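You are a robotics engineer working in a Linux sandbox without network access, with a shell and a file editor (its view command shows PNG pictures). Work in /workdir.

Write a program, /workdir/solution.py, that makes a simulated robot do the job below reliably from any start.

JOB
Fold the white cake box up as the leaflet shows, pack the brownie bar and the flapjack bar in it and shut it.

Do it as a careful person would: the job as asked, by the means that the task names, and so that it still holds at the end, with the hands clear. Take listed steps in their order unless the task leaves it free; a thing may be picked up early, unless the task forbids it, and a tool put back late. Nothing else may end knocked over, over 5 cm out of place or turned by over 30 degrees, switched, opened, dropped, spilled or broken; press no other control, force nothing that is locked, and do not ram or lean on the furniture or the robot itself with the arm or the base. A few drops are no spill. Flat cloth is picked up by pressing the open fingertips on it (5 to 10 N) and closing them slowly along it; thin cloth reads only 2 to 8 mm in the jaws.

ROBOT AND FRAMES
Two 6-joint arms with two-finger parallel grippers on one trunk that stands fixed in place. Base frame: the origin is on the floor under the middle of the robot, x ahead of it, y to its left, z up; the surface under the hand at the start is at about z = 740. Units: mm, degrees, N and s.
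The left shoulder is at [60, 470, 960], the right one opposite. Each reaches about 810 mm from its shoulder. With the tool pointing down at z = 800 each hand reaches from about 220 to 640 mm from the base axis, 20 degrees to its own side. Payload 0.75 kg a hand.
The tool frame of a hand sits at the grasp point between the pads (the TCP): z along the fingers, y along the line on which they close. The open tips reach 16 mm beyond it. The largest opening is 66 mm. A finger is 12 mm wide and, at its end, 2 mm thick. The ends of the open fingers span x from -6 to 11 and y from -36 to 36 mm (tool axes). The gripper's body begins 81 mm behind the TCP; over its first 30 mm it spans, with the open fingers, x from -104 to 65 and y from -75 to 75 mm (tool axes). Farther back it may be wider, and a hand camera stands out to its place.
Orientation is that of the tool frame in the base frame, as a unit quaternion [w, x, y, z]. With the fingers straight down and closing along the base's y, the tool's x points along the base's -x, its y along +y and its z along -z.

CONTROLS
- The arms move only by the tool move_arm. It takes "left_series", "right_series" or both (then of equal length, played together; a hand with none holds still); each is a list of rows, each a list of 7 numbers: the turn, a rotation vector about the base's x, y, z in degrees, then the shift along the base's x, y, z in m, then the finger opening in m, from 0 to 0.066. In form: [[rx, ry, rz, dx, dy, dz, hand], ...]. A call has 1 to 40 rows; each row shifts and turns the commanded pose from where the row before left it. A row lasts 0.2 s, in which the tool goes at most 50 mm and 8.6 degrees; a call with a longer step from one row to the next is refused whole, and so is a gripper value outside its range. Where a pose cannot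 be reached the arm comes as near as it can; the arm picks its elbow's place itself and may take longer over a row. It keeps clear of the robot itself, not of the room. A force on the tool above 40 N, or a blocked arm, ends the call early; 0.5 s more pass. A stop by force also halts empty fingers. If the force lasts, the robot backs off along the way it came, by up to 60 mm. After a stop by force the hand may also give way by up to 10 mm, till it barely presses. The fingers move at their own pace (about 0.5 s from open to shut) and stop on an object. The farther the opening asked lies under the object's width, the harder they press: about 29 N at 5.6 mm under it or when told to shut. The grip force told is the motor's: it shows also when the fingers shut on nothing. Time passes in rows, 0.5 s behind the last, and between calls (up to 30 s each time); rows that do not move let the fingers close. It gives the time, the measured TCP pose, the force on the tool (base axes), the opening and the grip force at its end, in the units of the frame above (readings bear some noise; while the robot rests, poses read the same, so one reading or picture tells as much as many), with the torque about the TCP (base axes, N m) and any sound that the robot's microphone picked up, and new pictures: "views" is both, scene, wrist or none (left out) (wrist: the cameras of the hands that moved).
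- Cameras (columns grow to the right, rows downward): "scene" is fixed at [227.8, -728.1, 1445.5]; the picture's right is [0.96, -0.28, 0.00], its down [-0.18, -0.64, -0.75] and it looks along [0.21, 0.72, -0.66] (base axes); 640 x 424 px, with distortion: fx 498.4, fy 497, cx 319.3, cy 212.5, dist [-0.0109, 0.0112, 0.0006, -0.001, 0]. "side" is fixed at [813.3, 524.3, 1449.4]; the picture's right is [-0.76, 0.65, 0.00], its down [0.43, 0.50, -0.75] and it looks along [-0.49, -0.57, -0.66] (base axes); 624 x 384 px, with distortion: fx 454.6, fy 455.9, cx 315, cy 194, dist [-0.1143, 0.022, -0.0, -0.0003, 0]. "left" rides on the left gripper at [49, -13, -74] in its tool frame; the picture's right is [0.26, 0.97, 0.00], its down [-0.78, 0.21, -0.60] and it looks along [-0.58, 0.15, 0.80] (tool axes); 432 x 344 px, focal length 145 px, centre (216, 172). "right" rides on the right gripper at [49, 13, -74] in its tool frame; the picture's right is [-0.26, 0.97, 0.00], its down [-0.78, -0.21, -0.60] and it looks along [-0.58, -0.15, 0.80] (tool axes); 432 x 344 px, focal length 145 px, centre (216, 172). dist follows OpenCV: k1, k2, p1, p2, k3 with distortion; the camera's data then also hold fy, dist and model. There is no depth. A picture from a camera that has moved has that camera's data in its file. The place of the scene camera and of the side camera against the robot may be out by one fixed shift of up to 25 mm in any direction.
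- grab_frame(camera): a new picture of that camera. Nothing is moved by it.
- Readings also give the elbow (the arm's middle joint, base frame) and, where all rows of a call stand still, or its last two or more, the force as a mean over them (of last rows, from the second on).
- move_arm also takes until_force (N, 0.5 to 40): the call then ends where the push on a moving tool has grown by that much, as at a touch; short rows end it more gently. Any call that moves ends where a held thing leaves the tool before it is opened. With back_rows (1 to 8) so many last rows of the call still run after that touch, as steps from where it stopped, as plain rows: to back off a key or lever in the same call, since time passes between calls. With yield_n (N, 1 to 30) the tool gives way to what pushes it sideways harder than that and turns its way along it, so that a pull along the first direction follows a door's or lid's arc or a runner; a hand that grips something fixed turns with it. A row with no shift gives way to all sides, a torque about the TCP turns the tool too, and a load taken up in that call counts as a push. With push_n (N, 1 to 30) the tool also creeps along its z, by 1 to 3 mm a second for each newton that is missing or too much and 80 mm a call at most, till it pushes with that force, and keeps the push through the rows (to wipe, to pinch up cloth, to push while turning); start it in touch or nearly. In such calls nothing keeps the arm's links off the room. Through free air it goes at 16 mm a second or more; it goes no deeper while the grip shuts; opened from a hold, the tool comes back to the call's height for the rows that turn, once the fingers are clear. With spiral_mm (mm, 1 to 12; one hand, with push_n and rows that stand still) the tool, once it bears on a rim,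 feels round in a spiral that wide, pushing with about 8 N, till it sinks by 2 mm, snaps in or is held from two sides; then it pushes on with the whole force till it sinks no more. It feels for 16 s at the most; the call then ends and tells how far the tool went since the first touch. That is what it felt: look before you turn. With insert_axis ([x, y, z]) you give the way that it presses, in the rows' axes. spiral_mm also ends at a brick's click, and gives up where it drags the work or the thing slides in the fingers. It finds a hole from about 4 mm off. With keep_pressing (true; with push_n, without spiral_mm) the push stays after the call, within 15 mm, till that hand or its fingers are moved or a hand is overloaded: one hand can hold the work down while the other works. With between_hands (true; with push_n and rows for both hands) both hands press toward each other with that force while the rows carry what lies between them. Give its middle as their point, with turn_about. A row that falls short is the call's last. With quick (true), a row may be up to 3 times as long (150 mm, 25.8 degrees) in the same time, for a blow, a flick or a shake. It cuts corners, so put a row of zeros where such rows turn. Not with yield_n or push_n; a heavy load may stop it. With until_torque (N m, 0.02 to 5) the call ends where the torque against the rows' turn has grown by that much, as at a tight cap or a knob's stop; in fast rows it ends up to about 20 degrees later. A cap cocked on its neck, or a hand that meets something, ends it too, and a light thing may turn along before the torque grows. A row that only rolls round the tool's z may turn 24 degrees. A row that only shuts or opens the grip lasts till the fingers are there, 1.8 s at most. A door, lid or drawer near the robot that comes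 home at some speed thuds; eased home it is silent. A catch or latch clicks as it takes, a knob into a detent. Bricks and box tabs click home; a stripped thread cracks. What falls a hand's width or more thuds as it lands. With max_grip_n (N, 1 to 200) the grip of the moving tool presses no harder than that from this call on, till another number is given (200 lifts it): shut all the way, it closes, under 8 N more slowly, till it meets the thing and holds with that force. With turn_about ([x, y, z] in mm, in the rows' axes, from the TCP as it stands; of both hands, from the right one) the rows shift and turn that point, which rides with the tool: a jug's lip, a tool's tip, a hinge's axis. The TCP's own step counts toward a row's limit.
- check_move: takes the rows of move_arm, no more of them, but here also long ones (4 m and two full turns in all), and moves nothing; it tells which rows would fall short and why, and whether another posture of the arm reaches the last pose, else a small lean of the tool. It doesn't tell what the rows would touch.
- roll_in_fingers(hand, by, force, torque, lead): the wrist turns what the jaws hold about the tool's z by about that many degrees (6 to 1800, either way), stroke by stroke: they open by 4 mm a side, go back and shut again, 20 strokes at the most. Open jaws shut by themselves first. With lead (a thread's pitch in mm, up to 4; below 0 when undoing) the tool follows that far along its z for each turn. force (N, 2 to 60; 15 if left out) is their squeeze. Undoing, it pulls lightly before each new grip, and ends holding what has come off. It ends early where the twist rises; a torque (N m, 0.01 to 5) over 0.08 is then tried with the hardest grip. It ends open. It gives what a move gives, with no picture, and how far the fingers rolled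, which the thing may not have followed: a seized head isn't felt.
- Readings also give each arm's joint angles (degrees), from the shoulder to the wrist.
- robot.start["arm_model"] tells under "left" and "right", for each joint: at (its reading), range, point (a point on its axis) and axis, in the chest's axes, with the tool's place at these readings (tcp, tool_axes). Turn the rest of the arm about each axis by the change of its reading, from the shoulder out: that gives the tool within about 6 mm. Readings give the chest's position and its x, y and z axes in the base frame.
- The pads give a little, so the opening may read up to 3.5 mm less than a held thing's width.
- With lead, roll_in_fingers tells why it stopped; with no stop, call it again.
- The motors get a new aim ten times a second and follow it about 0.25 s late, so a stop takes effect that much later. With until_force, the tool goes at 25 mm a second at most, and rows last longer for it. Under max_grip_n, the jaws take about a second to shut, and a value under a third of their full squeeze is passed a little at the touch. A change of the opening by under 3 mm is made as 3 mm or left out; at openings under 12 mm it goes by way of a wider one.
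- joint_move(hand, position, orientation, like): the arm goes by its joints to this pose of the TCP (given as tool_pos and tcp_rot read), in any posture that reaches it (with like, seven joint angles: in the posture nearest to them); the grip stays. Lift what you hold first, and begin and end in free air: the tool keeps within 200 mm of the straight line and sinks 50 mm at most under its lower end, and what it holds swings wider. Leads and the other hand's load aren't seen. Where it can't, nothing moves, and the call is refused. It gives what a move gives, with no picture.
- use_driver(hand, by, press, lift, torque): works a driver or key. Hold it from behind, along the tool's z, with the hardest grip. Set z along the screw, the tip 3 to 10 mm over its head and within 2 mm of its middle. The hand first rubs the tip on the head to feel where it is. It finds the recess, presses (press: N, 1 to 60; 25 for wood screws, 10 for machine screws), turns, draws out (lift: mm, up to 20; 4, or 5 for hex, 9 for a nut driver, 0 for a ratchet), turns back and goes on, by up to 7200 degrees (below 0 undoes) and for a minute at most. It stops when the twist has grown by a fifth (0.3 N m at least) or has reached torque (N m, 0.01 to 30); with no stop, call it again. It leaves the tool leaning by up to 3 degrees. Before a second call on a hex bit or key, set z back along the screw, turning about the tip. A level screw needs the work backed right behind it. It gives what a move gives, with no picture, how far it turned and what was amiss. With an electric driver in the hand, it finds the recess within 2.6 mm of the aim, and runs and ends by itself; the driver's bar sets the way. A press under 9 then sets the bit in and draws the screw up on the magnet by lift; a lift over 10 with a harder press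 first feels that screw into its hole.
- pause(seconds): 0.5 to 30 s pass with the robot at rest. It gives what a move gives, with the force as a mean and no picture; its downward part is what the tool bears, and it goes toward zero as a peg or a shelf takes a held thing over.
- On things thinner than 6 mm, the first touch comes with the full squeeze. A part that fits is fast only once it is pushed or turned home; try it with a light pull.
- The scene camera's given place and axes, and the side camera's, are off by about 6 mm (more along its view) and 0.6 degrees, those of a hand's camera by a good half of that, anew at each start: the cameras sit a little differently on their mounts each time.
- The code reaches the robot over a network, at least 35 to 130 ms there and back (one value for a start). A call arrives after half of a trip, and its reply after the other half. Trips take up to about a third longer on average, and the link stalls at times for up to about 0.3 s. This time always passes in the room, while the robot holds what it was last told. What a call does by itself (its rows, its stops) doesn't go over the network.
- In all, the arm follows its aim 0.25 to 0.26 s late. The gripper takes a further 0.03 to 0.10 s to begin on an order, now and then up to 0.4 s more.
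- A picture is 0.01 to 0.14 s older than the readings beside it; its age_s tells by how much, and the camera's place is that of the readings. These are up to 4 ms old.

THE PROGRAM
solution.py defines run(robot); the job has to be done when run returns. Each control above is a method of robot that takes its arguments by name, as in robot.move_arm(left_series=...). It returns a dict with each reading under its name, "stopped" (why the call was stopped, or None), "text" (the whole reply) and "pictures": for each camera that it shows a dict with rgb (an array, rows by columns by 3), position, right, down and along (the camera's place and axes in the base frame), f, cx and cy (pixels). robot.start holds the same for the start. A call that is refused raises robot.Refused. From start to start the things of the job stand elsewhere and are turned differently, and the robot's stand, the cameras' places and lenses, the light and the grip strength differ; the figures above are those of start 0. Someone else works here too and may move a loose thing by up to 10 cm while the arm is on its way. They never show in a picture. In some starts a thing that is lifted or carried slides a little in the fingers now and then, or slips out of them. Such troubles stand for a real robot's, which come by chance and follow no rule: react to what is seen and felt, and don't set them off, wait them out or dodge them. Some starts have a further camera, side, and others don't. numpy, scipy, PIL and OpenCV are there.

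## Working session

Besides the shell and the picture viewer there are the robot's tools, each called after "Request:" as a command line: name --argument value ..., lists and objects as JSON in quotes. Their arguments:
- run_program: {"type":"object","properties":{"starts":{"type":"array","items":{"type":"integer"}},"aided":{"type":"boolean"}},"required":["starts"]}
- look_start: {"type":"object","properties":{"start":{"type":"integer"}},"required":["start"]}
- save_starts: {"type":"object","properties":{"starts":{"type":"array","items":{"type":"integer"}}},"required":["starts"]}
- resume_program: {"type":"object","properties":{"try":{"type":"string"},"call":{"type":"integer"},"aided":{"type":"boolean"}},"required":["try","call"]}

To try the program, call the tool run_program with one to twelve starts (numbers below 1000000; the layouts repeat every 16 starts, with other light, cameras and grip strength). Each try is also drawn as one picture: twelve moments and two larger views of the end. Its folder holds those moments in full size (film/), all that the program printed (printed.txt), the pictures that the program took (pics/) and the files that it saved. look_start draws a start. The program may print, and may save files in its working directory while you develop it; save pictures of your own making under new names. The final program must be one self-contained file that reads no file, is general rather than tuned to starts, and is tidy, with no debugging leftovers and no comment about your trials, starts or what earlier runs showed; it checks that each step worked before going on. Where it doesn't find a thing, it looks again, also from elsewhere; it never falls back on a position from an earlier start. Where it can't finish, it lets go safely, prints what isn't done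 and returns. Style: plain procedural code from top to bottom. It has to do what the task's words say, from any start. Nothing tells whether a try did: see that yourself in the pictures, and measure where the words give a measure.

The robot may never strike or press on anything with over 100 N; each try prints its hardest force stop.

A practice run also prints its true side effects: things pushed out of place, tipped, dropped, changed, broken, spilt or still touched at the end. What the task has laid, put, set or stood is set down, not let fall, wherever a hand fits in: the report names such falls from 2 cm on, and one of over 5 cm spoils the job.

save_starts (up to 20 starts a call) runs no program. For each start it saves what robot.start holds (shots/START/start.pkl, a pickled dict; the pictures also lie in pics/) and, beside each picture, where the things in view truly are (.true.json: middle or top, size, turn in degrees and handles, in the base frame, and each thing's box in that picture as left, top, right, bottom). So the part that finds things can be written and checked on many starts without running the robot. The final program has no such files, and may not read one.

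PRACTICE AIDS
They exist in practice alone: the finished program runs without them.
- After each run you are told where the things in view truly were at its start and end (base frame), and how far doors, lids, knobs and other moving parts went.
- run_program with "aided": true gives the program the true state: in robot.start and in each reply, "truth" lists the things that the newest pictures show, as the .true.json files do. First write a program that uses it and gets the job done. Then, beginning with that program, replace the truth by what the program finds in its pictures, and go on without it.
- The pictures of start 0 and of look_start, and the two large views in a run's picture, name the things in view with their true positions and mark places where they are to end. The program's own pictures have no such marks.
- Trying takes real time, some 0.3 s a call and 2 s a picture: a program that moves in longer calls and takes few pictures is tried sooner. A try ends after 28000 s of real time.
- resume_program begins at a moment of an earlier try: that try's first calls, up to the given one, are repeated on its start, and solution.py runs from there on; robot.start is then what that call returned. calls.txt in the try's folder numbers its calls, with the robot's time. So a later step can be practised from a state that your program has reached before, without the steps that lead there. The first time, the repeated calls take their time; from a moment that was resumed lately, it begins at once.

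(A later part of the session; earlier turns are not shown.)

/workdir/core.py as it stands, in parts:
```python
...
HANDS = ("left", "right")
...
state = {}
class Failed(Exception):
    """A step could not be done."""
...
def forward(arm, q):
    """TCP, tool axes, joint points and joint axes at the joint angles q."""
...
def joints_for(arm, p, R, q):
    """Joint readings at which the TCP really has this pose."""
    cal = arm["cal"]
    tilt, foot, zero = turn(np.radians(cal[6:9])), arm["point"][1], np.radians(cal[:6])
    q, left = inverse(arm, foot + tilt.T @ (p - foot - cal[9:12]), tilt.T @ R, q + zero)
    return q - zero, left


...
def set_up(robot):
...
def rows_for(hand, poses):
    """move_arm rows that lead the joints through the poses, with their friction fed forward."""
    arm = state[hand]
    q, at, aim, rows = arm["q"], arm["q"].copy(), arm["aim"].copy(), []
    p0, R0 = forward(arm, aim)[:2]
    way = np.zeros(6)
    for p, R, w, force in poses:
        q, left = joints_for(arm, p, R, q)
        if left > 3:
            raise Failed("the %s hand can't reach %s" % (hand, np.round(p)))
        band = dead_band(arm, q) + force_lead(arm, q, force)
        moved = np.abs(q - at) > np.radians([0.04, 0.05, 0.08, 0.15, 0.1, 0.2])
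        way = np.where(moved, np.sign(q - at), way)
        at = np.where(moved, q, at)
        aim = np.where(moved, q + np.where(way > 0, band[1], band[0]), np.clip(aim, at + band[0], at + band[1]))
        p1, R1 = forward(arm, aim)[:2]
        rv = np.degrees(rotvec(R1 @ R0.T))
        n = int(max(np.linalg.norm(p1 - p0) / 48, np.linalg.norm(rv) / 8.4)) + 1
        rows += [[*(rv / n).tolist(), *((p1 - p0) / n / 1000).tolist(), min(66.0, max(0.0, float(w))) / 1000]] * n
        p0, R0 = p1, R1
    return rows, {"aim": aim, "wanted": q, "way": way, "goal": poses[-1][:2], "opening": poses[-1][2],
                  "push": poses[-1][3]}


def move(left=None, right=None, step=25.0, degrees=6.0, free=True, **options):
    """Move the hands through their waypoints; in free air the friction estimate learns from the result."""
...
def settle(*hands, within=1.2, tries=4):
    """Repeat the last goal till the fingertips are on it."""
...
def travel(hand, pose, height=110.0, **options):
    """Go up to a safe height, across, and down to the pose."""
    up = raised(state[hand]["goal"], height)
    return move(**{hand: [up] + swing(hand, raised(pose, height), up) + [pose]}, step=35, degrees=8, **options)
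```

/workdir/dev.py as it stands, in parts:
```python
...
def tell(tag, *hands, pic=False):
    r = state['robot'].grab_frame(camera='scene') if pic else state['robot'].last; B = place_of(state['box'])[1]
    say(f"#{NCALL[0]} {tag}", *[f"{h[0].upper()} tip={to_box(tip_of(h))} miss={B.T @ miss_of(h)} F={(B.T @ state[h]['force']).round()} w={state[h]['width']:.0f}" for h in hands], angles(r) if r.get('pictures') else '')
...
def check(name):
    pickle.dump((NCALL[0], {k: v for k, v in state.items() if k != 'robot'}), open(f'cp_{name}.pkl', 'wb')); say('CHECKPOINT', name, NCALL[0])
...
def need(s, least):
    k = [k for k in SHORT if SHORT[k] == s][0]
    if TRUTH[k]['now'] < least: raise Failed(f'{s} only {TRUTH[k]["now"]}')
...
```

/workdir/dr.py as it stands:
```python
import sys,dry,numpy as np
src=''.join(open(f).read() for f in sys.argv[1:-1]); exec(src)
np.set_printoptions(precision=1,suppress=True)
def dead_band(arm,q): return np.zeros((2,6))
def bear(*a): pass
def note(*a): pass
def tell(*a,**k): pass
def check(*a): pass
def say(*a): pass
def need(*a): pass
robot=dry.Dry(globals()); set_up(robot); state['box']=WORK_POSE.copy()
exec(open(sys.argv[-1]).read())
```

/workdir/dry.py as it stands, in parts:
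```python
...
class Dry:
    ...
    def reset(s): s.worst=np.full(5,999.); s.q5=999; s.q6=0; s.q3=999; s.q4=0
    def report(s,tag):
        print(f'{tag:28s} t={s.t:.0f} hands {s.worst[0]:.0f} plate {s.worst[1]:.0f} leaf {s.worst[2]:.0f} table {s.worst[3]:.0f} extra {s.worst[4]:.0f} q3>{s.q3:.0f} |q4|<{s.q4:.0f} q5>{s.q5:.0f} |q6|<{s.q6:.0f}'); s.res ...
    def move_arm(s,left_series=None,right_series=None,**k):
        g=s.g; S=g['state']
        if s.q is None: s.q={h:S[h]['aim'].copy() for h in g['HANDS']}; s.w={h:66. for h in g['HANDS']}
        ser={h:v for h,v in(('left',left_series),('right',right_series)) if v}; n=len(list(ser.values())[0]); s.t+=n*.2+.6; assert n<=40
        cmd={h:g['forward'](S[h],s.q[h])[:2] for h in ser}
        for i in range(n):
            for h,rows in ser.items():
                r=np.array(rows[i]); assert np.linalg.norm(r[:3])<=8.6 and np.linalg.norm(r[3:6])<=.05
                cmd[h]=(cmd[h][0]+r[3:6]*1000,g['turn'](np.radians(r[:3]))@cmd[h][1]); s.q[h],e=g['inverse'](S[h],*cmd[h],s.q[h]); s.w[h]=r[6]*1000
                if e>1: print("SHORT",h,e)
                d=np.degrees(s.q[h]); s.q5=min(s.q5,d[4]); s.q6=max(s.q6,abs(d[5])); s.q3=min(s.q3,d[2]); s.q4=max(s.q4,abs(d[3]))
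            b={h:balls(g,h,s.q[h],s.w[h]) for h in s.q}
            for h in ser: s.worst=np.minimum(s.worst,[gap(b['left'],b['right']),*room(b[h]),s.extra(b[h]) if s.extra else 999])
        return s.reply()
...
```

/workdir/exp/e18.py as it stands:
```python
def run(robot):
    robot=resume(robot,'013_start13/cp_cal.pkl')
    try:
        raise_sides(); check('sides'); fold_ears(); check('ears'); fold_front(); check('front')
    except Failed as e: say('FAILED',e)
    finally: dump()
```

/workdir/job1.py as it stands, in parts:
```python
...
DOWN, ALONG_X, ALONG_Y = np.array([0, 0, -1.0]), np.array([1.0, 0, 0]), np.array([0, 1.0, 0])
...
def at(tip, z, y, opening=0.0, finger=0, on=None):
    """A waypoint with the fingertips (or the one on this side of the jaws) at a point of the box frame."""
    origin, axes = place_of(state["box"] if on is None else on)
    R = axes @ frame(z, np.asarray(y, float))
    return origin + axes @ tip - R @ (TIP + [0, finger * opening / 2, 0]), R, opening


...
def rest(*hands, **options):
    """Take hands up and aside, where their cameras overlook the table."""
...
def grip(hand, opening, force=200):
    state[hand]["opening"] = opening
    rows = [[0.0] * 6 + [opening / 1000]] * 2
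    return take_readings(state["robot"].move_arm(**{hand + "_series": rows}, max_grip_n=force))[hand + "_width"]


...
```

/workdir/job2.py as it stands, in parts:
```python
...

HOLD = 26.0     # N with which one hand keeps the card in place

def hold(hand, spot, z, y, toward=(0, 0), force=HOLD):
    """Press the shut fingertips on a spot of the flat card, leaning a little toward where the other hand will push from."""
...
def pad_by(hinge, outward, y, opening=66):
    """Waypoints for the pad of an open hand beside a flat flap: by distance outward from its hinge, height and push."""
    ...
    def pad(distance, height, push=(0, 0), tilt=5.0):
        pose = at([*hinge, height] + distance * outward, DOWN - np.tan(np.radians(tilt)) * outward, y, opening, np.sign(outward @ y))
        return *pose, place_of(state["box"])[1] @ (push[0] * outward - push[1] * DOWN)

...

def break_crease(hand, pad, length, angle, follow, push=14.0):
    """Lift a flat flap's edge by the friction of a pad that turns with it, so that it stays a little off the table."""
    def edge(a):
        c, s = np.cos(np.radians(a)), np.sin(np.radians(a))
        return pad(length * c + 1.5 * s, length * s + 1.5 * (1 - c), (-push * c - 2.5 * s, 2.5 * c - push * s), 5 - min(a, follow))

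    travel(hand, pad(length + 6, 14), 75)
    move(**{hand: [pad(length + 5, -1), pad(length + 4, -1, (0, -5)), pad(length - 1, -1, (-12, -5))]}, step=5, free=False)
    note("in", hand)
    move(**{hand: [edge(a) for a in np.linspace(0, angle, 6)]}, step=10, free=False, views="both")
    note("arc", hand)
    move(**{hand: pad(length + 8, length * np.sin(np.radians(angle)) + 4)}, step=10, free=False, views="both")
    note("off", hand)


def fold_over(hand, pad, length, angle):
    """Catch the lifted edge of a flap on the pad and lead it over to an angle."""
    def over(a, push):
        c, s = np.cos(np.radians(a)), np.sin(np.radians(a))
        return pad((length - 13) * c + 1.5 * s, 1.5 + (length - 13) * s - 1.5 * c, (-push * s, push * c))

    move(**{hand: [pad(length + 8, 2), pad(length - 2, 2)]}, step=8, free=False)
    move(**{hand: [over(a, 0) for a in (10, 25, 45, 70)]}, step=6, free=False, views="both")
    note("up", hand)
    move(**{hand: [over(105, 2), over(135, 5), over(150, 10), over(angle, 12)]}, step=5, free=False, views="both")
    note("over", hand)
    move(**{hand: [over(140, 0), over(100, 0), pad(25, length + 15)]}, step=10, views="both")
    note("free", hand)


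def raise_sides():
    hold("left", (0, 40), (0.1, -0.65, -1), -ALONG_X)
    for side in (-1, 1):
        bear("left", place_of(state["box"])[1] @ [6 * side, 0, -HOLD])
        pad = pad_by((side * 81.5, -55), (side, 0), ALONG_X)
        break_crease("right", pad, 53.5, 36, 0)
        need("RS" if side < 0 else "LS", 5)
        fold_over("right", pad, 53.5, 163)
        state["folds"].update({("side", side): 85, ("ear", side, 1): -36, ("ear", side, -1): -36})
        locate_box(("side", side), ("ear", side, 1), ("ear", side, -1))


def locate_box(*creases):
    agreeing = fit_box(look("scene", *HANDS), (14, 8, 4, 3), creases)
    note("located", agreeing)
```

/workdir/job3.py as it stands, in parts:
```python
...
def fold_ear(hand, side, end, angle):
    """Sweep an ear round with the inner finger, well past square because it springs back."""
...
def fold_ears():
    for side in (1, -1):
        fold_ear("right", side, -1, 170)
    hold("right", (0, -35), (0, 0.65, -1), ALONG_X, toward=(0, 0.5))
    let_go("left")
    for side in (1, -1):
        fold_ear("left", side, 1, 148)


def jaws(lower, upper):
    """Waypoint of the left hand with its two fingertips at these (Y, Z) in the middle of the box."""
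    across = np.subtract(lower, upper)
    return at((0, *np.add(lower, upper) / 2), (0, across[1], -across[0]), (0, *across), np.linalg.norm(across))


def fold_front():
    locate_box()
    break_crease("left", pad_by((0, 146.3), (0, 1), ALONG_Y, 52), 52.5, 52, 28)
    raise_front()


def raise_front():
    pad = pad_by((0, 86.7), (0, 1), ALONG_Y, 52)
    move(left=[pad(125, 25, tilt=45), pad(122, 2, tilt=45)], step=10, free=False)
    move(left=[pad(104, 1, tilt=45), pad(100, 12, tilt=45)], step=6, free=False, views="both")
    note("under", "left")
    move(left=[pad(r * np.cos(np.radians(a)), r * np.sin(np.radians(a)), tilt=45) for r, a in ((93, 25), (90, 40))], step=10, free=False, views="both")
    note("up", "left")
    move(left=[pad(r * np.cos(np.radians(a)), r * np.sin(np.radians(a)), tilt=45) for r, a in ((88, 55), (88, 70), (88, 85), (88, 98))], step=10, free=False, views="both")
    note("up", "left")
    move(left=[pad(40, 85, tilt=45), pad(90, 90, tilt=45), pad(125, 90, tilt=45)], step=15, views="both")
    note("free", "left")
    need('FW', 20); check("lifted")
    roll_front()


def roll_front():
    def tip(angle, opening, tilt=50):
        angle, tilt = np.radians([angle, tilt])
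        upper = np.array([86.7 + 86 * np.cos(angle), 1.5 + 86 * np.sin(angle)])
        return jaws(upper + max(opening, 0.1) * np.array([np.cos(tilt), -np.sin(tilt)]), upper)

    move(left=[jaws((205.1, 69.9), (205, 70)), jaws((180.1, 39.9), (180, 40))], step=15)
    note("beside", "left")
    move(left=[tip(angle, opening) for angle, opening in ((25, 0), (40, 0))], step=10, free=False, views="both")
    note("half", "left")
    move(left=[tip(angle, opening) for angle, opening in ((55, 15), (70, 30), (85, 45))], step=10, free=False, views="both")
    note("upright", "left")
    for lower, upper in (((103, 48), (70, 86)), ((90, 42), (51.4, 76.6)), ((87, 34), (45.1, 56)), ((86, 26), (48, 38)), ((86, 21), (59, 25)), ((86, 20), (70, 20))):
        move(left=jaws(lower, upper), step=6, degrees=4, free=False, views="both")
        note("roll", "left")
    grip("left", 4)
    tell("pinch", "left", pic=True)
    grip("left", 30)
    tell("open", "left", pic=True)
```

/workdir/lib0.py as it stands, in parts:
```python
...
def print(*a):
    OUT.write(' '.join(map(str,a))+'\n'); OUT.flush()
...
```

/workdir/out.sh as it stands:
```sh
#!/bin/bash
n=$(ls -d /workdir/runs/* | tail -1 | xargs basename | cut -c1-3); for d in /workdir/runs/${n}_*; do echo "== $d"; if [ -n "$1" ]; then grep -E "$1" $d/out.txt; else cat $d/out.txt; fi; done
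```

```bash
cd /workdir; ./out.sh; ls runs/031*/pics | grep right.png | head -30 | tr '\n' ' '
```

```text
== /workdir/runs/031_start13
#92 touch L tip=[ 1.3 38.8  5.8] miss=[ 1.3 -1.2  3.8] F=[-9. 10. 10.] w=0 
#93 press L tip=[ 0.5 38.9  5.4] miss=[0. 0. 0.] F=[ 23. -17.  23.] w=0 
# 98 down outer [-141.3  -54.7   -0.3] inner z 4.6 xtilt 0.3 F [ -7. -11.  14.] 
# 99 push 4 outer [-138.6  -55.    -0.3] inner z 4.8 xtilt -0.2 F [-14. -13.  12.] 
# 100 push 8 outer [-135.4  -54.8   -0.3] inner z 5.5 xtilt -0.2 F [-14. -10.  14.] 
# 101 push 11 outer [-134.9  -54.7   -0.3] inner z 5.4 xtilt -0.1 F [-14.  -4.  12.] 
# 102 push 14 outer [-134.7  -54.9   -0.5] inner z 5.1 xtilt -0.1 F [-12.   2.  14.] 
# 103 push 17 outer [-134.6  -54.8   -0.5] inner z 5.1 xtilt -0.1 F [-19.  -7.  12.] 
# 104 h -1 outer [-134.3  -55.    -0.4] inner z 5.5 xtilt -0.2 F [-6. 10. -6.] 0.00
# 106 h 0 outer [-134.2  -54.9   -0.3] inner z 5.4 xtilt 0.1 F [-8.  6. -8.] 0.20
# 108 h 1 outer [-134.2  -55.     1.5] inner z 7.0 xtilt 0.0 F [-8.  1. -9.] 2.20
# 110 h 3 outer [-133.1  -55.7    3.1] inner z 9.0 xtilt -0.1 F [-7.  5. -9.] 3.90
# 112 h 6 outer [-132.8  -55.7    5.4] inner z 11.3 xtilt -0.0 F [ -6.   4. -11.] 6.20
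# 114 h 10 outer [-132.5  -55.7    9.2] inner z 15.1 xtilt -0.1 F [ -7.   2. -11.] 10.40
# 120 down outer [-140.3  -55.    -0.4] inner z 5.1 xtilt -0.1 F [-2. -3. 18.] 
# 121 push 4 outer [-140.1  -54.6   -0.4] inner z 4.9 xtilt -0.5 F [-15. -15.  18.] 
# 122 push 8 outer [-139.9  -54.6   -0.4] inner z 4.8 xtilt -0.4 F [-10.  -1.  21.] 
# 123 push 11 outer [-139.7  -54.5   -0.4] inner z 4.9 xtilt -0.3 F [-19.  -9.  18.] 
# 124 push 14 outer [-139.   -54.6   -0.4] inner z 4.9 xtilt -0.3 F [-19.  -9.  19.] 
# 125 push 17 outer [-136.9  -55.    -0.5] inner z 5.1 xtilt -0.3 F [-19.  -6.  13.] 
# 126 h -1 outer [-133.6  -55.2   -0.3] inner z 5.9 xtilt -0.3 F [-13.  -7.   6.] -0.00
# 128 h 0 outer [-133.6  -55.2   -0.2] inner z 5.4 xtilt -0.1 F [ -5.  10. -10.] 0.30
# 130 h 1 outer [-133.1  -55.4    0.2] inner z 6.3 xtilt -0.1 F [-5.  9. -9.] 0.80
# 132 h 3 outer [-133.2  -55.5    2.5] inner z 8.6 xtilt -0.1 F [ -4.   9. -10.] 3.10
# 134 h 6 outer [-132.9  -55.4    5.7] inner z 11.6 xtilt -0.1 F [ -4.   7. -10.] 6.60
# 136 h 10 outer [-132.4  -55.7    9.7] inner z 15.6 xtilt -0.1 F [ -7.   2. -11.] 10.80
#139 end R tip=[-110.3  -54.6   18.4] miss=[-0.2  0.4  1.5] F=[ 7. 13. -7.] w=66 dbox [-1.6  3.   0.7] 
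115_right.png 127_right.png 128_right.png 129_right.png 130_right.png 131_right.png 132_right.png 133_right.png 135_right.png 137_right.png 139_right.png 141_right.png 143_right.png 149_right.png 150_right.png 151_right.png 152_right.png 153_right.png 154_right.png 155_right.png 157_right.png 159_right.png 161_right.png 163_right.png 165_right.png 
```

```bash
cd /workdir; python3 - <<'E'
s=open('job2.py').read()
a=s.index('    move(**{hand: [pad(length + 5, -1), pad'); b=s.index('    move(**{hand: pad(length + 8, length * np.sin')
s=s[:a]+'''    move(**{hand: [pad(length + 5, -1), pad(length + 4, -1, (0, -5)), pad(length, -1, (-10, -5)), pad(length, -1, (-push, -3))]}, step=3, free=False)
    note("in", hand)
    move(**{hand: [pad(length, -1, (-push, 0))] + [edge(a) for a in (0, 1, 2, 4, *np.linspace(7, angle, 6))]}, step=10, free=False, views="both")
    note("arc", hand)
'''+s[b:]
open('job2.py','w').write(s)
s=open('dry.py').read()
s=s.replace("s.q4=0\n","s.q4=0; s.F=0; s.Fv=0\n").replace("|q6|<{s.q6:.0f}')","|q6|<{s.q6:.0f} F {s.F:.0f} {s.Fv}')")
s=s.replace("                cmd[h]=(cmd[h][0]","                q0=s.q[h].copy(); cmd[h]=(cmd[h][0]")
s=s.replace("                if e>1: print","""                p,R,P,A=g['forward'](S[h],s.q[h]); J=np.vstack([np.cross(A,p-P).T/1000,A.T]); tq=g['gravity'](S[h],s.q[h])
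                F=np.linalg.solve(J.T,-np.sign(s.q[h]-q0)*np.radians([0.18,0.45+0.1*abs(tq[1]),0.55,0.2,0.27,0.25])*g['STIFFNESS'])[:3]
                if p[2]<800 and np.linalg.norm(F)>s.F: s.F=np.linalg.norm(F); s.Fv=F.round()
                if e>1: print""")
open('dry.py','w').write(s)
E
cat > d1.py <<'E'
def locate_box(*a): pass
def force_lead(*a): return 0
def note(tag,*a):
    if tag in('off','free','pinched','press'): robot.report(tag)
for pose in ((390,-40,0),(390,-100,0),(395,-70,-15)):
    print(pose); robot=dry.Dry(globals()); set_up(robot); state['box']=np.array(pose,float); rest(*HANDS); robot.reset()
    try: raise_sides(); fold_ears()
    except Failed as e: print(e)
E
python3 dr.py core.py vis.py job1.py job2.py job3.py d1.py
```

```text
(390, -40, 0)
press                        t=9 hands 252 plate 110 leaf 122 table 36 extra 999 q3>88 |q4|<48 q5>24 |q6|<117 F 27 [-15.  14.  17.]
off                          t=22 hands 56 plate 7 leaf 181 table 81 extra 999 q3>100 |q4|<8 q5>41 |q6|<156 F 26 [-13. -19.  10.]
free                         t=34 hands 26 plate 7 leaf 116 table 84 extra 999 q3>87 |q4|<7 q5>41 |q6|<156 F 29 [-19. -21.   8.]
off                          t=45 hands 38 plate 63 leaf 6 table 81 extra 999 q3>35 |q4|<5 q5>53 |q6|<150 F 86 [-68. -52.   5.]
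free                         t=56 hands 27 plate 143 leaf 5 table 84 extra 999 q3>37 |q4|<4 q5>63 |q6|<134 F 74 [58. 45. -9.]
pinched                      t=68 hands 82 plate 183 leaf 10 table 36 extra 999 q3>51 |q4|<62 q5>40 |q6|<131 F 31 [ 28.   8. -12.]
pinched                      t=82 hands 97 plate 20 leaf 48 table 30 extra 999 q3>88 |q4|<99 q5>26 |q6|<81 F 31 [ 24.  15. -12.]
press                        t=89 hands 68 plate 43 leaf 113 table 38 extra 999 q3>100 |q4|<90 q5>27 |q6|<101 F 25 [-13. -13.  17.]
pinched                      t=103 hands 68 plate 111 leaf 10 table 36 extra 999 q3>72 |q4|<59 q5>25 |q6|<107 F 37 [-27.  23.  12.]
pinched                      t=116 hands 99 plate 20 leaf 53 table 30 extra 999 q3>75 |q4|<98 q5>23 |q6|<94 F 34 [ 23. -21. -13.]
(390, -100, 0)
press                        t=10 hands 194 plate 111 leaf 122 table 36 extra 999 q3>73 |q4|<34 q5>28 |q6|<128 F 32 [-18.  21.  16.]
off                          t=23 hands 56 plate 7 leaf 181 table 81 extra 999 q3>113 |q4|<8 q5>34 |q6|<153 F 23 [-13. -16.  11.]
free                         t=34 hands 26 plate 7 leaf 116 table 84 extra 999 q3>100 |q4|<7 q5>34 |q6|<153 F 25 [-17. -16.   8.]
off                          t=45 hands 41 plate 63 leaf 6 table 81 extra 999 q3>57 |q4|<5 q5>48 |q6|<146 F 46 [-39. -24.   7.]
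free                         t=57 hands 27 plate 143 leaf 5 table 84 extra 999 q3>58 |q4|<4 q5>57 |q6|<128 F 44 [ 37.  23. -10.]
pinched                      t=69 hands 82 plate 183 leaf 10 table 36 extra 999 q3>69 |q4|<61 q5>42 |q6|<125 F 29 [ 27.   4. -12.]
pinched                      t=82 hands 96 plate 20 leaf 49 table 30 extra 999 q3>96 |q4|<94 q5>30 |q6|<73 F 27 [ 20.  12. -13.]
press                        t=89 hands 68 plate 43 leaf 113 table 38 extra 999 q3>109 |q4|<92 q5>31 |q6|<90 F 24 [-12. -11.  17.]
pinched                      t=102 hands 68 plate 111 leaf 10 table 36 extra 999 q3>57 |q4|<53 q5>29 |q6|<120 F 50 [-35.  34.  12.]
pinched                      t=116 hands 99 plate 20 leaf 53 table 30 extra 999 q3>60 |q4|<90 q5>22 |q6|<105 F 47 [ 33. -32. -12.]
(395, -70, -15)
press                        t=9 hands 230 plate 144 leaf 93 table 36 extra 999 q3>70 |q4|<41 q5>40 |q6|<105 F 33 [-21.  21.  15.]
the right hand can't reach [274. -98. 831.]
```

```bash
cd /workdir; ./mk.sh core.py vis.py job1.py job2.py job3.py dev.py exp/e18.py
```

```text
(no output)
```

Request:
resume_program --try "013_start13" --call 88 --aided true

```text
start 13: the program ran to its end; ended at 271 s after 22 calls; force stops 1, the hardest at 40 N; side effects: none; picture: runs/032_start13/film.png
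truly, at the start (base frame, mm): white cake box middle [364.0, -102.0, 742.0], turned 156.0 degrees; brownie bar middle [355.0, 180.0, 749.0], turned 138.0 degrees; white cake box inside top [363.0, -104.0, 743.0], turned 156.0 degrees; flapjack bar middle [493.0, 163.0, 749.0], turned 89.0 degrees; white cake box back wall middle [318.0, -206.0, 742.0], turned to -0.0 degrees (shut 90.0, open 0.0); white cake box right side middle [264.0, -59.0, 742.0], turned to 0.0 degrees (shut 90.0, open 0.0); white cake box right back ear middle [220.0, -162.0, 742.0], turned to 0.0 degrees (shut 90.0, open 0.0); white cake box left side middle [463.0, -146.0, 742.0], turned to -0.0 degrees (shut 90.0, open 0.0); white cake box front wall middle [409.0, 2.0, 742.0], turned to -0.0 degrees (shut 90.0, open 0.0); white cake box left back ear middle [418.0, -249.0, 742.0], turned to 0.0 degrees (shut 90.0, open 0.0); white cake box right front ear middle [310.0, 44.0, 742.0], turned to -0.0 degrees (shut 90.0, open 0.0); white cake box wall top middle [421.0, 29.0, 742.0], turned to 0.0 degrees (shut 90.0, open 0.0); white cake box lid middle [275.0, -305.0, 741.0], turned to 0.0 degrees (shut 90.0, open 0.0); white cake box left front ear middle [508.0, -42.0, 742.0], turned to 0.0 degrees (shut 90.0, open 0.0); white cake box right lid wing middle [184.0, -269.0, 742.0], turned to 0.0 degrees (shut 90.0, open 0.0); white cake box inner wall middle [433.0, 56.0, 742.0], turned to 0.0 degrees (shut 90.0, open 0.0)
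truly, at the end (base frame, mm): white cake box middle [385.0, -40.0, 741.0], turned 175.0 degrees; brownie bar middle [475.0, 296.0, 749.0], turned 83.0 degrees; white cake box inside top [385.0, -42.0, 743.0], turned 175.0 degrees; flapjack bar middle [328.0, 290.0, 749.0], turned 90.0 degrees; white cake box front wall middle [396.0, 73.0, 742.0], turned to 0.0 degrees (shut 90.0, open 0.0); white cake box left side middle [493.0, -51.0, 742.0], turned to 0.0 degrees (shut 90.0, open 0.0); white cake box wall top middle [399.0, 102.0, 742.0], turned to 0.0 degrees (shut 90.0, open 0.0); white cake box left back ear middle [482.0, -163.0, 742.0], turned to 0.0 degrees (shut 90.0, open 0.0); white cake box right side middle [298.0, -32.0, 767.0], turned to 75.8 degrees (shut 90.0, open 0.0); white cake box right front ear middle [300.0, 80.0, 765.0], turned to -18.1 degrees (shut 90.0, open 0.0); white cake box inner wall middle [402.0, 132.0, 742.0], turned to 0.0 degrees (shut 90.0, open 0.0); white cake box left front ear middle [504.0, 62.0, 742.0], turned to 0.0 degrees (shut 90.0, open 0.0); white cake box back wall middle [375.0, -153.0, 742.0], turned to 0.0 degrees (shut 90.0, open 0.0); leaflet middle [665.0, -145.0, 873.0], turned -78.0 degrees; white cake box right back ear middle [279.0, -142.0, 765.0], turned to -18.1 degrees (shut 90.0, open 0.0); white cake box left lid wing middle [461.0, -273.0, 742.0], turned to 0.1 degrees (shut 90.0, open 0.0)
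truly, parts that move: white cake box back wall turns from 90 (shut) to 0 (open) degrees: -0 at the start, -0 to -0 on the way, 0 at the end; white cake box right side turns from 90 (shut) to 0 (open) degrees: 0 at the start, 0 to 149.1 on the way, 75.8 at the end; white cake box right back ear turns from 90 (shut) to 0 (open) degrees: 0 at the start, -32.6 to 0.1 on the way, -18.1 at the end; white cake box left side turns from 90 (shut) to 0 (open) degrees: -0 at the start, -0 to -0 on the way, 0 at the end; white cake box front wall turns from 90 (shut) to 0 (open) degrees: -0 at the start, -0 to -0 on the way, 0 at the end; white cake box left back ear turns from 90 (shut) to 0 (open) degrees: 0 at the start, 0 to 0 on the way, 0 at the end; white cake box right front ear turns from 90 (shut) to 0 (open) degrees: -0 at the start, -32.6 to -0 on the way, -18.1 at the end; white cake box wall top turns from 90 (shut) to 0 (open) degrees: 0 at the start, 0 to 0 on the way, 0 at the end
```

```bash
cd /workdir; ./out.sh
```

```text
== /workdir/runs/032_start13
#92 touch L tip=[ 1.  38.6  5.8] miss=[ 1.  -1.4  3.8] F=[-9. 10. 10.] w=0 
#93 press L tip=[ 1.  38.3  5.3] miss=[0. 0. 0.] F=[ 16. -15.  24.] w=0 
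#96 in R tip=[-100.8  -57.4    2.2] miss=[ 1.3 -2.4  0.3] F=[-15. -14.   8.] w=66 
#97 arc R tip=[-79.9 -61.3  34. ] miss=[12.9 -6.3 -0.6] F=[-2. -2. -7.] w=66 dbox [-0.6  1.   0.7] RS=7
#98 off R tip=[-109.9  -54.8   39.3] miss=[0.2 0.2 1. ] F=[ 6. 13. -5.] w=66 dbox [-0.6  1.   0.7] 
#100 up R tip=[-72.7 -54.9  41.9] miss=[-8.8  0.1  0. ] F=[-7. -4. -6.] w=66 dbox [-0.6  1.   0.7] RS=62
#101 over R tip=[-14.2 -54.5  24.7] miss=[-3.9  0.5  7. ] F=[-17. -17.  25.] w=66 dbox [-0.6  2.   0.7] RS=149 RFE=-33 RBE=-33
#102 free R tip=[-73.8 -55.7  72.2] miss=[-0.1 -0.7  0.9] F=[ 8. 13. -4.] w=66 dbox [-1.6  2.   0.7] RS=76 RFE=-18 RBE=-18
#105 located [132  32  82] [391.4 -42.9  -2.1] RS=89 RFE=-36 RBE=-28 | true dbox [-1.4  1.9  0.1] 
#108 in R tip=[101.7 -55.5   2.5] miss=[-0.5 -0.5  0.6] F=[29. 16. -1.] w=66 
  STOP 109 stopped in row 11 (left hand): the force on the tool passed its limit at 40 N (the reading
#109 arc R tip=[ 91.8 -61.5  17.1] miss=[0. 0. 0.] F=[-17. -14.   2.] w=66 dbox [-6.4  2.9 -2.9] 
#110 off R tip=[114.7 -51.9  55.7] miss=[ 4.6  3.1 17.4] F=[-2. -2.  3.] w=66 dbox [-6.4  2.9 -2.9] 
FAILED LS only 0.0
```

```bash
cd /workdir; cp job2.py job2_old.py; cp job3.py job3_old.py; python3 - <<'E'
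s=open('job2.py').read()
a=s.index('def break_crease'); b=s.index('def fold_over')
s=s[:a]+'''def break_crease(hand, hinge, outward, y, length, angle=42.0, pin=6.0, squeeze=12.0):
    """Pin the card beside a crease with one fingertip, take the flat flap's edge on the other pad, and tip the hand."""
    outward = np.array([*outward, 0.0])

    def fingers(tipped, height, opening, press=0.0):
        width = opening or length + pin
        z = DOWN + np.tan(np.radians(tipped - 2.4)) * outward
        return *at([*hinge, height] - pin * outward, z, y, width, -np.sign(outward @ y))[:2], opening, press * DOWN

    wide = min(66.0, length + pin + 3)
    travel(hand, fingers(0, 14, wide), 75)
    settle(hand)
    move(**{hand: [fingers(0, 2, wide), fingers(0, 2, wide, 18)]}, step=4, free=False)
    note("pinned", hand)
    move(**{hand: [fingers(0, 2, 0, 18)] * 5}, free=False, max_grip_n=squeeze)
    note("edge", hand)
    move(**{hand: [fingers(a, 2, 0, 18) for a in np.linspace(3, angle, 10)]}, free=False, views="both")
    note("tipped", hand)
    move(**{hand: [fingers(angle, 3, 66), fingers(angle, 12, 66)]}, step=4, free=False, max_grip_n=200)
    move(**{hand: fingers(angle / 2, 60, 66)}, step=15, views="both")
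    note("off", hand)


'''+s[b:]
open('job2.py','w').write(s)
E
cat > exp/e21.py <<'E'
def run(robot):
    robot=resume(robot,'013_start13/cp_cal.pkl')
    try:
        for side in (-1,1):
            break_crease("right",(side*81.5,-40),(side,0),ALONG_X,53.5); locate_box()
        break_crease("right",(0,-303),(0,-1),ALONG_Y,45); locate_box()
        rest("right")
        break_crease("left",(0,146.3),(0,1),ALONG_Y,52.5,pin=3); locate_box()
        break_crease("left",(0,139.7),(0,1),ALONG_Y,59.1,pin=4); locate_box()
    except Failed as e: say('FAILED',e)
    finally: dump()
E
cat > d1.py <<'E'
def locate_box(*a): pass
def force_lead(*a): return 0
def note(tag,*a):
    if tag in('off','free','pinched','press'): robot.report(tag)
def resume(*a): rest(*HANDS); return robot
def dump(): pass
def say(*a): print(*a)
exec(open(sys.argv[-1].replace('d1.py','exp/'+__import__('os').environ['E']+'.py')).read()); run(robot)
E
E=e21 python3 dr.py core.py vis.py job1.py job2.py job3.py d1.py; ./mk.sh core.py vis.py job1.py job2.py job3.py dev.py exp/e21.py
```

```text
off                          t=19 hands 159 plate 13 leaf 131 table 50 extra 999 q3>67 |q4|<27 q5>45 |q6|<153 F 39 [ 27.  26. -12.]
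FAILED the right hand can't reach [481. -84. 772.]
```

```bash
cd /workdir; sed -i 's/(side,0),ALONG_X,53.5/(side,0),-ALONG_X,53.5/' exp/e21.py; E=e21 python3 dr.py core.py vis.py job1.py job2.py job3.py d1.py; ./mk.sh core.py vis.py job1.py job2.py job3.py dev.py exp/e21.py
```

```text
off                          t=18 hands 159 plate 13 leaf 131 table 50 extra 999 q3>65 |q4|<28 q5>46 |q6|<53 F 41 [ 28.  28. -12.]
off                          t=32 hands 209 plate 54 leaf 9 table 50 extra 999 q3>29 |q4|<56 q5>38 |q6|<49 F 94 [ 70.  61. -10.]
off                          t=48 hands 247 plate 134 leaf 62 table 47 extra 999 q3>64 |q4|<33 q5>33 |q6|<58 F 25 [ 17.  15. -12.]
off                          t=64 hands 222 plate 134 leaf 92 table 49 extra 999 q3>39 |q4|<22 q5>48 |q6|<57 F 78 [-43.  63.  14.]
off                          t=76 hands 215 plate 134 leaf 94 table 51 extra 999 q3>36 |q4|<22 q5>48 |q6|<57 F 87 [-48.  71.  14.]
```

Request:
resume_program --try "013_start13" --call 88 --aided true

```text
start 13: the program ran to its end; ended at 301 s after 50 calls; force stops 0; side effects: cake box front is still touched; cake box inner is still touched; picture: runs/033_start13/film.png
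truly, at the start (base frame, mm): white cake box middle [364.0, -102.0, 742.0], turned 156.0 degrees; brownie bar middle [355.0, 180.0, 749.0], turned 138.0 degrees; white cake box inside top [363.0, -104.0, 743.0], turned 156.0 degrees; flapjack bar middle [493.0, 163.0, 749.0], turned 89.0 degrees; white cake box back wall middle [318.0, -206.0, 742.0], turned to -0.0 degrees (shut 90.0, open 0.0); white cake box right side middle [264.0, -59.0, 742.0], turned to 0.0 degrees (shut 90.0, open 0.0); white cake box right back ear middle [220.0, -162.0, 742.0], turned to 0.0 degrees (shut 90.0, open 0.0); white cake box left side middle [463.0, -146.0, 742.0], turned to -0.0 degrees (shut 90.0, open 0.0); white cake box front wall middle [409.0, 2.0, 742.0], turned to -0.0 degrees (shut 90.0, open 0.0); white cake box left back ear middle [418.0, -249.0, 742.0], turned to 0.0 degrees (shut 90.0, open 0.0); white cake box right front ear middle [310.0, 44.0, 742.0], turned to -0.0 degrees (shut 90.0, open 0.0); white cake box wall top middle [421.0, 29.0, 742.0], turned to 0.0 degrees (shut 90.0, open 0.0); white cake box lid middle [275.0, -305.0, 741.0], turned to 0.0 degrees (shut 90.0, open 0.0); white cake box left front ear middle [508.0, -42.0, 742.0], turned to 0.0 degrees (shut 90.0, open 0.0); white cake box right lid wing middle [184.0, -269.0, 742.0], turned to 0.0 degrees (shut 90.0, open 0.0); white cake box inner wall middle [433.0, 56.0, 742.0], turned to 0.0 degrees (shut 90.0, open 0.0)
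truly, at the end (base frame, mm): white cake box middle [395.0, -37.0, 742.0], turned 179.0 degrees; brownie bar middle [475.0, 296.0, 749.0], turned 83.0 degrees; white cake box inside top [395.0, -39.0, 743.0], turned 179.0 degrees; flapjack bar middle [328.0, 290.0, 749.0], turned 90.0 degrees; white cake box inner wall middle [399.0, 135.0, 747.0], turned to 11.6 degrees (shut 90.0, open 0.0); white cake box wall top middle [398.0, 106.0, 741.0], turned to 0.3 degrees (shut 90.0, open 0.0); white cake box front wall middle [398.0, 76.0, 741.0], turned to -0.0 degrees (shut 90.0, open 0.0); white cake box left front ear middle [506.0, 73.0, 742.0], turned to 0.0 degrees (shut 90.0, open 0.0); white cake box right front ear middle [290.0, 78.0, 747.0], turned to 0.0 degrees (shut 90.0, open 0.0); white cake box left side middle [503.0, -39.0, 742.0], turned to 0.1 degrees (shut 90.0, open 0.0); white cake box right side middle [288.0, -35.0, 747.0], turned to 12.5 degrees (shut 90.0, open 0.0); white cake box right lid wing middle [293.0, -259.0, 742.0], turned to 0.1 degrees (shut 90.0, open 0.0); white cake box lid flap middle [388.0, -361.0, 748.0], turned to 16.4 degrees (shut 90.0, open 0.0); white cake box lid middle [390.0, -258.0, 741.0], turned to 0.0 degrees (shut 90.0, open 0.0); white cake box back wall middle [393.0, -150.0, 742.0], turned to -0.0 degrees (shut 90.0, open 0.0); white cake box right back ear middle [285.0, -147.0, 747.0], turned to 0.1 degrees (shut 90.0, open 0.0)
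truly, parts that move: white cake box back wall turns from 90 (shut) to 0 (open) degrees: -0 at the start, -0 to -0 on the way, -0 at the end; white cake box right side turns from 90 (shut) to 0 (open) degrees: 0 at the start, 0 to 12.5 on the way, 12.5 at the end; white cake box right back ear turns from 90 (shut) to 0 (open) degrees: 0 at the start, 0 to 0.1 on the way, 0.1 at the end; white cake box left side turns from 90 (shut) to 0 (open) degrees: -0 at the start, -0 to 0.2 on the way, 0.1 at the end; white cake box front wall turns from 90 (shut) to 0 (open) degrees: -0 at the start, -0.1 to 0.2 on the way, -0 at the end; white cake box left back ear turns from 90 (shut) to 0 (open) degrees: 0 at the start, 0 to 0 on the way, 0 at the end; white cake box right front ear turns from 90 (shut) to 0 (open) degrees: -0 at the start, -0 to -0 on the way, 0 at the end; white cake box wall top turns from 90 (shut) to 0 (open) degrees: 0 at the start, 0 to 9.3 on the way, 0.3 at the end
```

```bash
cd /workdir; ./out.sh
```

```text
== /workdir/runs/033_start13
#91 pinned R tip=[-106.7  -37.8    1.3] miss=[-0.   2.2  0.6] F=[ 6. 11.  8.] w=63 
#92 edge R tip=[-105.2  -38.5    1.2] miss=[0.  1.5 0.5] F=[-5. -5. 16.] w=58 
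#93 tipped R tip=[-100.   -41.5   16.2] miss=[-1.5 -1.5 -4.7] F=[-7. -6. 13.] w=39 dbox [-3.6 -0.   0.7] RS=12
#95 off R tip=[-105.7  -38.9   72.6] miss=[1.1 1.1 2.1] F=[11. 15. -4.] w=66 dbox [4.4 2.  0.7] 
#98 located [147  92  71] [397.6 -42.6  -1.8]  | true dbox [-1.6  1.6 -0.2] 
#104 pinned R tip=[106.3 -39.4   1.4] miss=[-0.5  0.6  0.7] F=[-9. -8.  6.] w=63 
#105 edge R tip=[105.1 -39.3   1.4] miss=[-0.1  0.7  0.6] F=[23. 21.  6.] w=59 
#106 tipped R tip=[ 91.3 -42.6  11.4] miss=[-7.1 -2.6 -9.5] F=[3. 8. 4.] w=24 dbox [ 1.4 -0.4  0.8] 
#108 off R tip=[107.6 -40.2  71.7] miss=[ 0.9 -0.2  1.1] F=[-17. -17.   1.] w=66 dbox [-3.6 -0.4  0.8] 
#111 located [173  75  61] [395.6 -44.5  -1.6]  | true dbox [-1.6  1.5  0.6] 
#115 pinned R tip=[  -0.6 -324.5    1.1] miss=[-0.6 -0.5  0.3] F=[0. 0. 9.] w=54 
#116 edge R tip=[  -0.3 -323.1    0.9] miss=[-0.3 -0.6 -0. ] F=[-10.  -4.  18.] w=49 
#117 tipped R tip=[  -0.5 -320.1   17. ] miss=[-0.5 -3.4 -1.3] F=[-7. -9. 18.] w=42 dbox [-1.6  1.5  0.6] LF=42
#119 off R tip=[  -0.9 -328.7   69.4] miss=[-0.9 -0.5 -1.2] F=[12.  7. -5.] w=66 dbox [-0.6  6.5  0.6] LF=16
#122 located [163  94  13] [396.5 -40.   -1.5]  | true dbox [-1.5  2.   0.5] 
#126 pinned L tip=[ -0.5 173.2   1.3] miss=[-0.5  0.7  0.5] F=[-3.  4.  7.] w=58 
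#127 edge L tip=[ -0.9 171.5   1.4] miss=[-0.9  0.5  0.6] F=[-2.  5. 21.] w=54 
#128 tipped L tip=[ -0.9 164.5  20.2] miss=[-0.9 -0.2  0.5] F=[-8. 14. 19.] w=52 dbox [-1.5  3.   0.5] WT=9 IW=35
#130 off L tip=[  0.1 174.9  71.3] miss=[0.1 0.3 0.8] F=[ 14. -17.  -4.] w=66 dbox [-1.5  2.   0.5] WT=0 IW=12
#133 located [136  10 152] [396.6 -40.1  -1.4]  | true dbox [-1.6  2.1  0.4] 
#137 pinned L tip=[ -0.3 169.1   1.3] miss=[-0.3  0.4  0.7] F=[-6.  4.  7.] w=66 
#138 edge L tip=[ -0.7 167.2   1.1] miss=[-0.7  0.   0.4] F=[-5.  5. 21.] w=60 
FAILED the left hand can't reach [404. 110. 774.]
```

```bash
cd /workdir; python3 - <<'E'
s=open('core.py').read()
a=s.index('    way = np.zeros(6)\n'); b=s.index('        p1, R1 = forward(arm, aim)[:2]')
s=s[:a]+'''    way, push = np.zeros(6), arm["push"]
    for p, R, w, force in poses:
        q, left = joints_for(arm, p, R, q)
        if left > 3:
            raise Failed("the %s hand can't reach %s" % (hand, np.round(p)))
        band = dead_band(arm, q) + force_lead(arm, q, force)
        moved = np.abs(q - at) > np.radians([0.04, 0.05, 0.08, 0.15, 0.1, 0.2])
        urged = np.where(moved, q - at, force_lead(arm, q, force - push))
        driven = np.abs(urged) > 0.0006
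        way = np.where(driven, np.sign(urged), way)
        at, push = np.where(moved, q, at), force
        aim = np.where(driven, q + np.where(way > 0, band[1], band[0]), np.clip(aim, at + band[0], at + band[1]))
'''+s[b:]
open('core.py','w').write(s)
s=open('job2.py').read()
s=s.replace('HOLD = 26.0','HOLD = 20.0').replace('squeeze=12.0','squeeze=8.0').replace(', 18)',', 22)')
s=s.replace('''    move(**{hand: [fingers(angle, 3, 66), fingers(angle, 12, 66)]}, step=4, free=False, max_grip_n=200)
    move(**{hand: fingers(angle / 2, 60, 66)}, step=15, views="both")''','''    move(**{hand: [fingers(angle, 3, 0, 4), fingers(angle, 10, wide)]}, step=8, free=False, max_grip_n=200)
    move(**{hand: fingers(angle / 2, 60, 66)}, step=15, views="both")''').replace('fingers(angle, 3, 0, 4)','fingers(angle, 3, wide - 2, 4)')
s=s.replace('''[over(105, 2), over(135, 5), over(150, 10), over(angle, 12)]''','''[over(105, 2), over(125, 4), over(angle, 6)]''').replace('[over(140, 0), over(100, 0),','[over(125, 0), over(100, 0),')
a=s.index('def raise_sides'); b=s.index('def locate_box')
s=s[:a]+'''def raise_sides():
    for side in (-1, 1):
        break_crease("right", (side * 81.5, -55), (side, 0), -ALONG_X, 53.5, 36)
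        need("RS" if side < 0 else "LS", 5)
        state["folds"]["side", side] = 12
        locate_box(("side", side))
    rest("right")
    hold("left", (0, 35), (0.1, -0.65, -1), -ALONG_X)
    for side in (-1, 1):
        locate_box()
        fold_over("right", pad_by((side * 81.5, -55), (side, 0), ALONG_X), 53.5, 147)
        state["folds"].update({("side", side): 72, ("ear", side, 1): -5, ("ear", side, -1): -5})
        locate_box(("side", side), ("ear", side, 1), ("ear", side, -1))


'''+s[b:]
open('job2.py','w').write(s)
s=open('job3.py').read()
a=s.index('def fold_front')
s=s[:a].replace('(0, -35)','(0, -45)').replace('fold_ear("left", side, 1, 148)','fold_ear("left", side, 1, 160)')+'''def fold_front():
    locate_box()
    break_crease("left", (0, 146.3), (0, 1), ALONG_Y, 52.5, 36, pin=3)
    need('IW', 5)
    locate_box()
    fold_over("left", pad_by((0, 139.7), (0, 1), ALONG_Y), 59, 168)
    check("creased")
    lift_front()
    check("lifted")
    roll_front()


def lift_front():
    def fingers(angle, opening, height=42):
        c, s = np.cos(np.radians(angle)), np.sin(np.radians(angle))
        out = 53 + 0.2 * height
        return at((0, 86.7 + out * c - height * s, 1.5 + out * s + height * c), (0, np.tan(np.radians(angle / 2 - 10)), -1), ALONG_Y, opening)

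    move(left=[fingers(0, 45, 75), fingers(0, 45)], step=10)
    move(left=[fingers(0, 0)] * 4, free=False, views="both")
    note("held", "left")
    move(left=[fingers(a, 0) for a in (10, 20, 30, 42)], step=8, free=False, views="both")
    note("lifted", "left")
    move(left=[fingers(20, 0), fingers(18, 40), fingers(18, 40, 80)], step=8, free=False, views="both")
    note("free", "left")


def roll_front():
    def lower(angle, lean):
        angle, lean = np.radians([angle, lean])
        tip = np.array([88.2 + 41 * np.cos(angle), 1.5 + 41 * np.sin(angle)])
        return jaws(tip, tip + 66 * np.array([-np.cos(lean), np.sin(lean)]))

    move(left=[jaws((200, 70), (153, 116)), jaws((175, 15), (128.5, 61.5)), jaws((155, 3), (108.5, 49.5))], step=15)
    move(left=[lower(2, 45), lower(20, 48)], step=6, free=False, views="both")
    note("under", "left")
    move(left=[lower(45, 55), lower(60, 60)], step=8, free=False, views="both")
    note("half", "left")
    move(left=[lower(75, 60), lower(90, 55)], step=8, free=False, views="both")
    note("upright", "left")
    for low, up in (((88, 42), (48, 66)), ((88, 42), (47, 54)), ((88, 35), (51, 37)), ((88, 26), (62, 25)), ((88, 21), (74, 21))):
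        move(left=jaws(low, up), step=6, degrees=4, free=False, views="both")
        note("roll", "left")
    grip("left", 0)
    tell("pinch", "left", pic=True)
    grip("left", 30)
    tell("open", "left", pic=True)
'''
open('job3.py','w').write(s)
E
sed -i 's/def force_lead(\*a): return 0/def force_lead(*a): return np.zeros(6)/; s/(.off.,.free.,.pinched.,.press.)/("off","free","pinched","press","upright")/' d1.py
E=e18 python3 dr.py core.py vis.py job1.py job2.py job3.py d1.py; ./mk.sh core.py vis.py job1.py job2.py job3.py dev.py exp/e18.py
```

```text
off                          t=18 hands 159 plate 13 leaf 142 table 59 extra 999 q3>71 |q4|<24 q5>44 |q6|<53 F 35 [ 22.  25. -11.]
off                          t=31 hands 222 plate 51 leaf 9 table 59 extra 999 q3>38 |q4|<45 q5>37 |q6|<50 F 70 [ 53.  45. -10.]
press                        t=41 hands 247 plate 110 leaf 74 table 36 extra 999 q3>61 |q4|<46 q5>24 |q6|<118 F 27 [-15.  15.  17.]
free                         t=60 hands 24 plate 7 leaf 126 table 84 extra 999 q3>88 |q4|<8 q5>41 |q6|<156 F 29 [-18. -21.   8.]
free                         t=75 hands 24 plate 68 leaf 5 table 84 extra 999 q3>37 |q4|<5 q5>53 |q6|<149 F 83 [-65. -51.   9.]
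pinched                      t=87 hands 79 plate 186 leaf 33 table 36 extra 999 q3>51 |q4|<60 q5>41 |q6|<131 F 31 [-25. -16.  12.]
pinched                      t=100 hands 93 plate 17 leaf 48 table 36 extra 999 q3>88 |q4|<100 q5>26 |q6|<81 F 31 [ 24.  15. -12.]
press                        t=107 hands 73 plate 42 leaf 113 table 38 extra 999 q3>101 |q4|<90 q5>27 |q6|<99 F 25 [-12. -13.  17.]
pinched                      t=120 hands 73 plate 111 leaf 33 table 36 extra 999 q3>71 |q4|<57 q5>25 |q6|<108 F 39 [-28.  23.  12.]
pinched                      t=134 hands 107 plate 17 leaf 50 table 36 extra 999 q3>73 |q4|<100 q5>23 |q6|<94 F 37 [ 27. -23. -11.]
off                          t=151 hands 80 plate 43 leaf 96 table 43 extra 999 q3>50 |q4|<78 q5>23 |q6|<79 F 56 [ 33. -44. -11.]
free                         t=165 hands 38 plate 135 leaf 105 table 84 extra 999 q3>64 |q4|<9 q5>46 |q6|<52 F 41 [ 24. -33.  -8.]
free                         t=174 hands 66 plate 141 leaf 127 table 121 extra 999 q3>55 |q4|<10 q5>48 |q6|<54 F 29 [ 19. -21.  -8.]
upright                      t=183 hands 91 plate 134 leaf 91 table 44 extra 999 q3>82 |q4|<99 q5>35 |q6|<49 F 26 [-17.  15.  13.]
```

Request:
resume_program --try "013_start13" --call 88 --aided true

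```text
start 13: the program ran to its end; ended at 435 s after 125 calls; force stops 0; side effects: cake box is still touched; cake box inner is still touched; picture: runs/034_start13/film.png
truly, at the start (base frame, mm): white cake box middle [364.0, -102.0, 742.0], turned 156.0 degrees; brownie bar middle [355.0, 180.0, 749.0], turned 138.0 degrees; white cake box inside top [363.0, -104.0, 743.0], turned 156.0 degrees; flapjack bar middle [493.0, 163.0, 749.0], turned 89.0 degrees; white cake box back wall middle [318.0, -206.0, 742.0], turned to -0.0 degrees (shut 90.0, open 0.0); white cake box right side middle [264.0, -59.0, 742.0], turned to 0.0 degrees (shut 90.0, open 0.0); white cake box right back ear middle [220.0, -162.0, 742.0], turned to 0.0 degrees (shut 90.0, open 0.0); white cake box left side middle [463.0, -146.0, 742.0], turned to -0.0 degrees (shut 90.0, open 0.0); white cake box front wall middle [409.0, 2.0, 742.0], turned to -0.0 degrees (shut 90.0, open 0.0); white cake box left back ear middle [418.0, -249.0, 742.0], turned to 0.0 degrees (shut 90.0, open 0.0); white cake box right front ear middle [310.0, 44.0, 742.0], turned to -0.0 degrees (shut 90.0, open 0.0); white cake box wall top middle [421.0, 29.0, 742.0], turned to 0.0 degrees (shut 90.0, open 0.0); white cake box lid middle [275.0, -305.0, 741.0], turned to 0.0 degrees (shut 90.0, open 0.0); white cake box left front ear middle [508.0, -42.0, 742.0], turned to 0.0 degrees (shut 90.0, open 0.0); white cake box right lid wing middle [184.0, -269.0, 742.0], turned to 0.0 degrees (shut 90.0, open 0.0); white cake box inner wall middle [433.0, 56.0, 742.0], turned to 0.0 degrees (shut 90.0, open 0.0)
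truly, at the end (base frame, mm): white cake box middle [386.0, -42.0, 741.0], turned 173.0 degrees; brownie bar middle [475.0, 296.0, 749.0], turned 83.0 degrees; white cake box inside top [385.0, -44.0, 743.0], turned 173.0 degrees; flapjack bar middle [328.0, 290.0, 749.0], turned 90.0 degrees; white cake box inner wall middle [393.0, 14.0, 803.0], turned to 74.5 degrees (shut 90.0, open 0.0); white cake box wall top middle [396.0, 41.0, 798.0], turned to 9.1 degrees (shut 90.0, open 0.0); white cake box front wall middle [397.0, 43.0, 768.0], turned to 92.6 degrees (shut 90.0, open 0.0); white cake box back wall middle [371.0, -154.0, 742.0], turned to 0.1 degrees (shut 90.0, open 0.0); white cake box right back ear middle [310.0, -115.0, 778.0], turned to 91.9 degrees (shut 90.0, open 0.0); white cake box right front ear middle [323.0, 32.0, 775.0], turned to 128.4 degrees (shut 90.0, open 0.0); white cake box right side middle [294.0, -30.0, 766.0], turned to 66.1 degrees (shut 90.0, open 0.0); white cake box left back ear middle [478.0, -167.0, 745.0], turned to 0.0 degrees (shut 90.0, open 0.0); white cake box left side middle [493.0, -56.0, 745.0], turned to 7.0 degrees (shut 90.0, open 0.0); white cake box left front ear middle [507.0, 56.0, 745.0], turned to 1.0 degrees (shut 90.0, open 0.0); white cake box lid middle [357.0, -261.0, 742.0], turned to -0.1 degrees (shut 90.0, open 0.0); white cake box left lid wing middle [454.0, -277.0, 742.0], turned to 0.1 degrees (shut 90.0, open 0.0)
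truly, parts that move: white cake box back wall turns from 90 (shut) to 0 (open) degrees: -0 at the start, -0 to 0.1 on the way, 0.1 at the end; white cake box right side turns from 90 (shut) to 0 (open) degrees: 0 at the start, 0 to 140.6 on the way, 66.1 at the end; white cake box right back ear turns from 90 (shut) to 0 (open) degrees: 0 at the start, -11 to 172 on the way, 91.9 at the end; white cake box left side turns from 90 (shut) to 0 (open) degrees: -0 at the start, -0 to 8.3 on the way, 7 at the end; white cake box front wall turns from 90 (shut) to 0 (open) degrees: -0 at the start, -0.1 to 105.2 on the way, 92.6 at the end; white cake box left back ear turns from 90 (shut) to 0 (open) degrees: 0 at the start, 0 to 0 on the way, 0 at the end; white cake box right front ear turns from 90 (shut) to 0 (open) degrees: -0 at the start, -11 to 165.2 on the way, 128.4 at the end; white cake box wall top turns from 90 (shut) to 0 (open) degrees: 0 at the start, -0.4 to 22.4 on the way, 9.1 at the end
```

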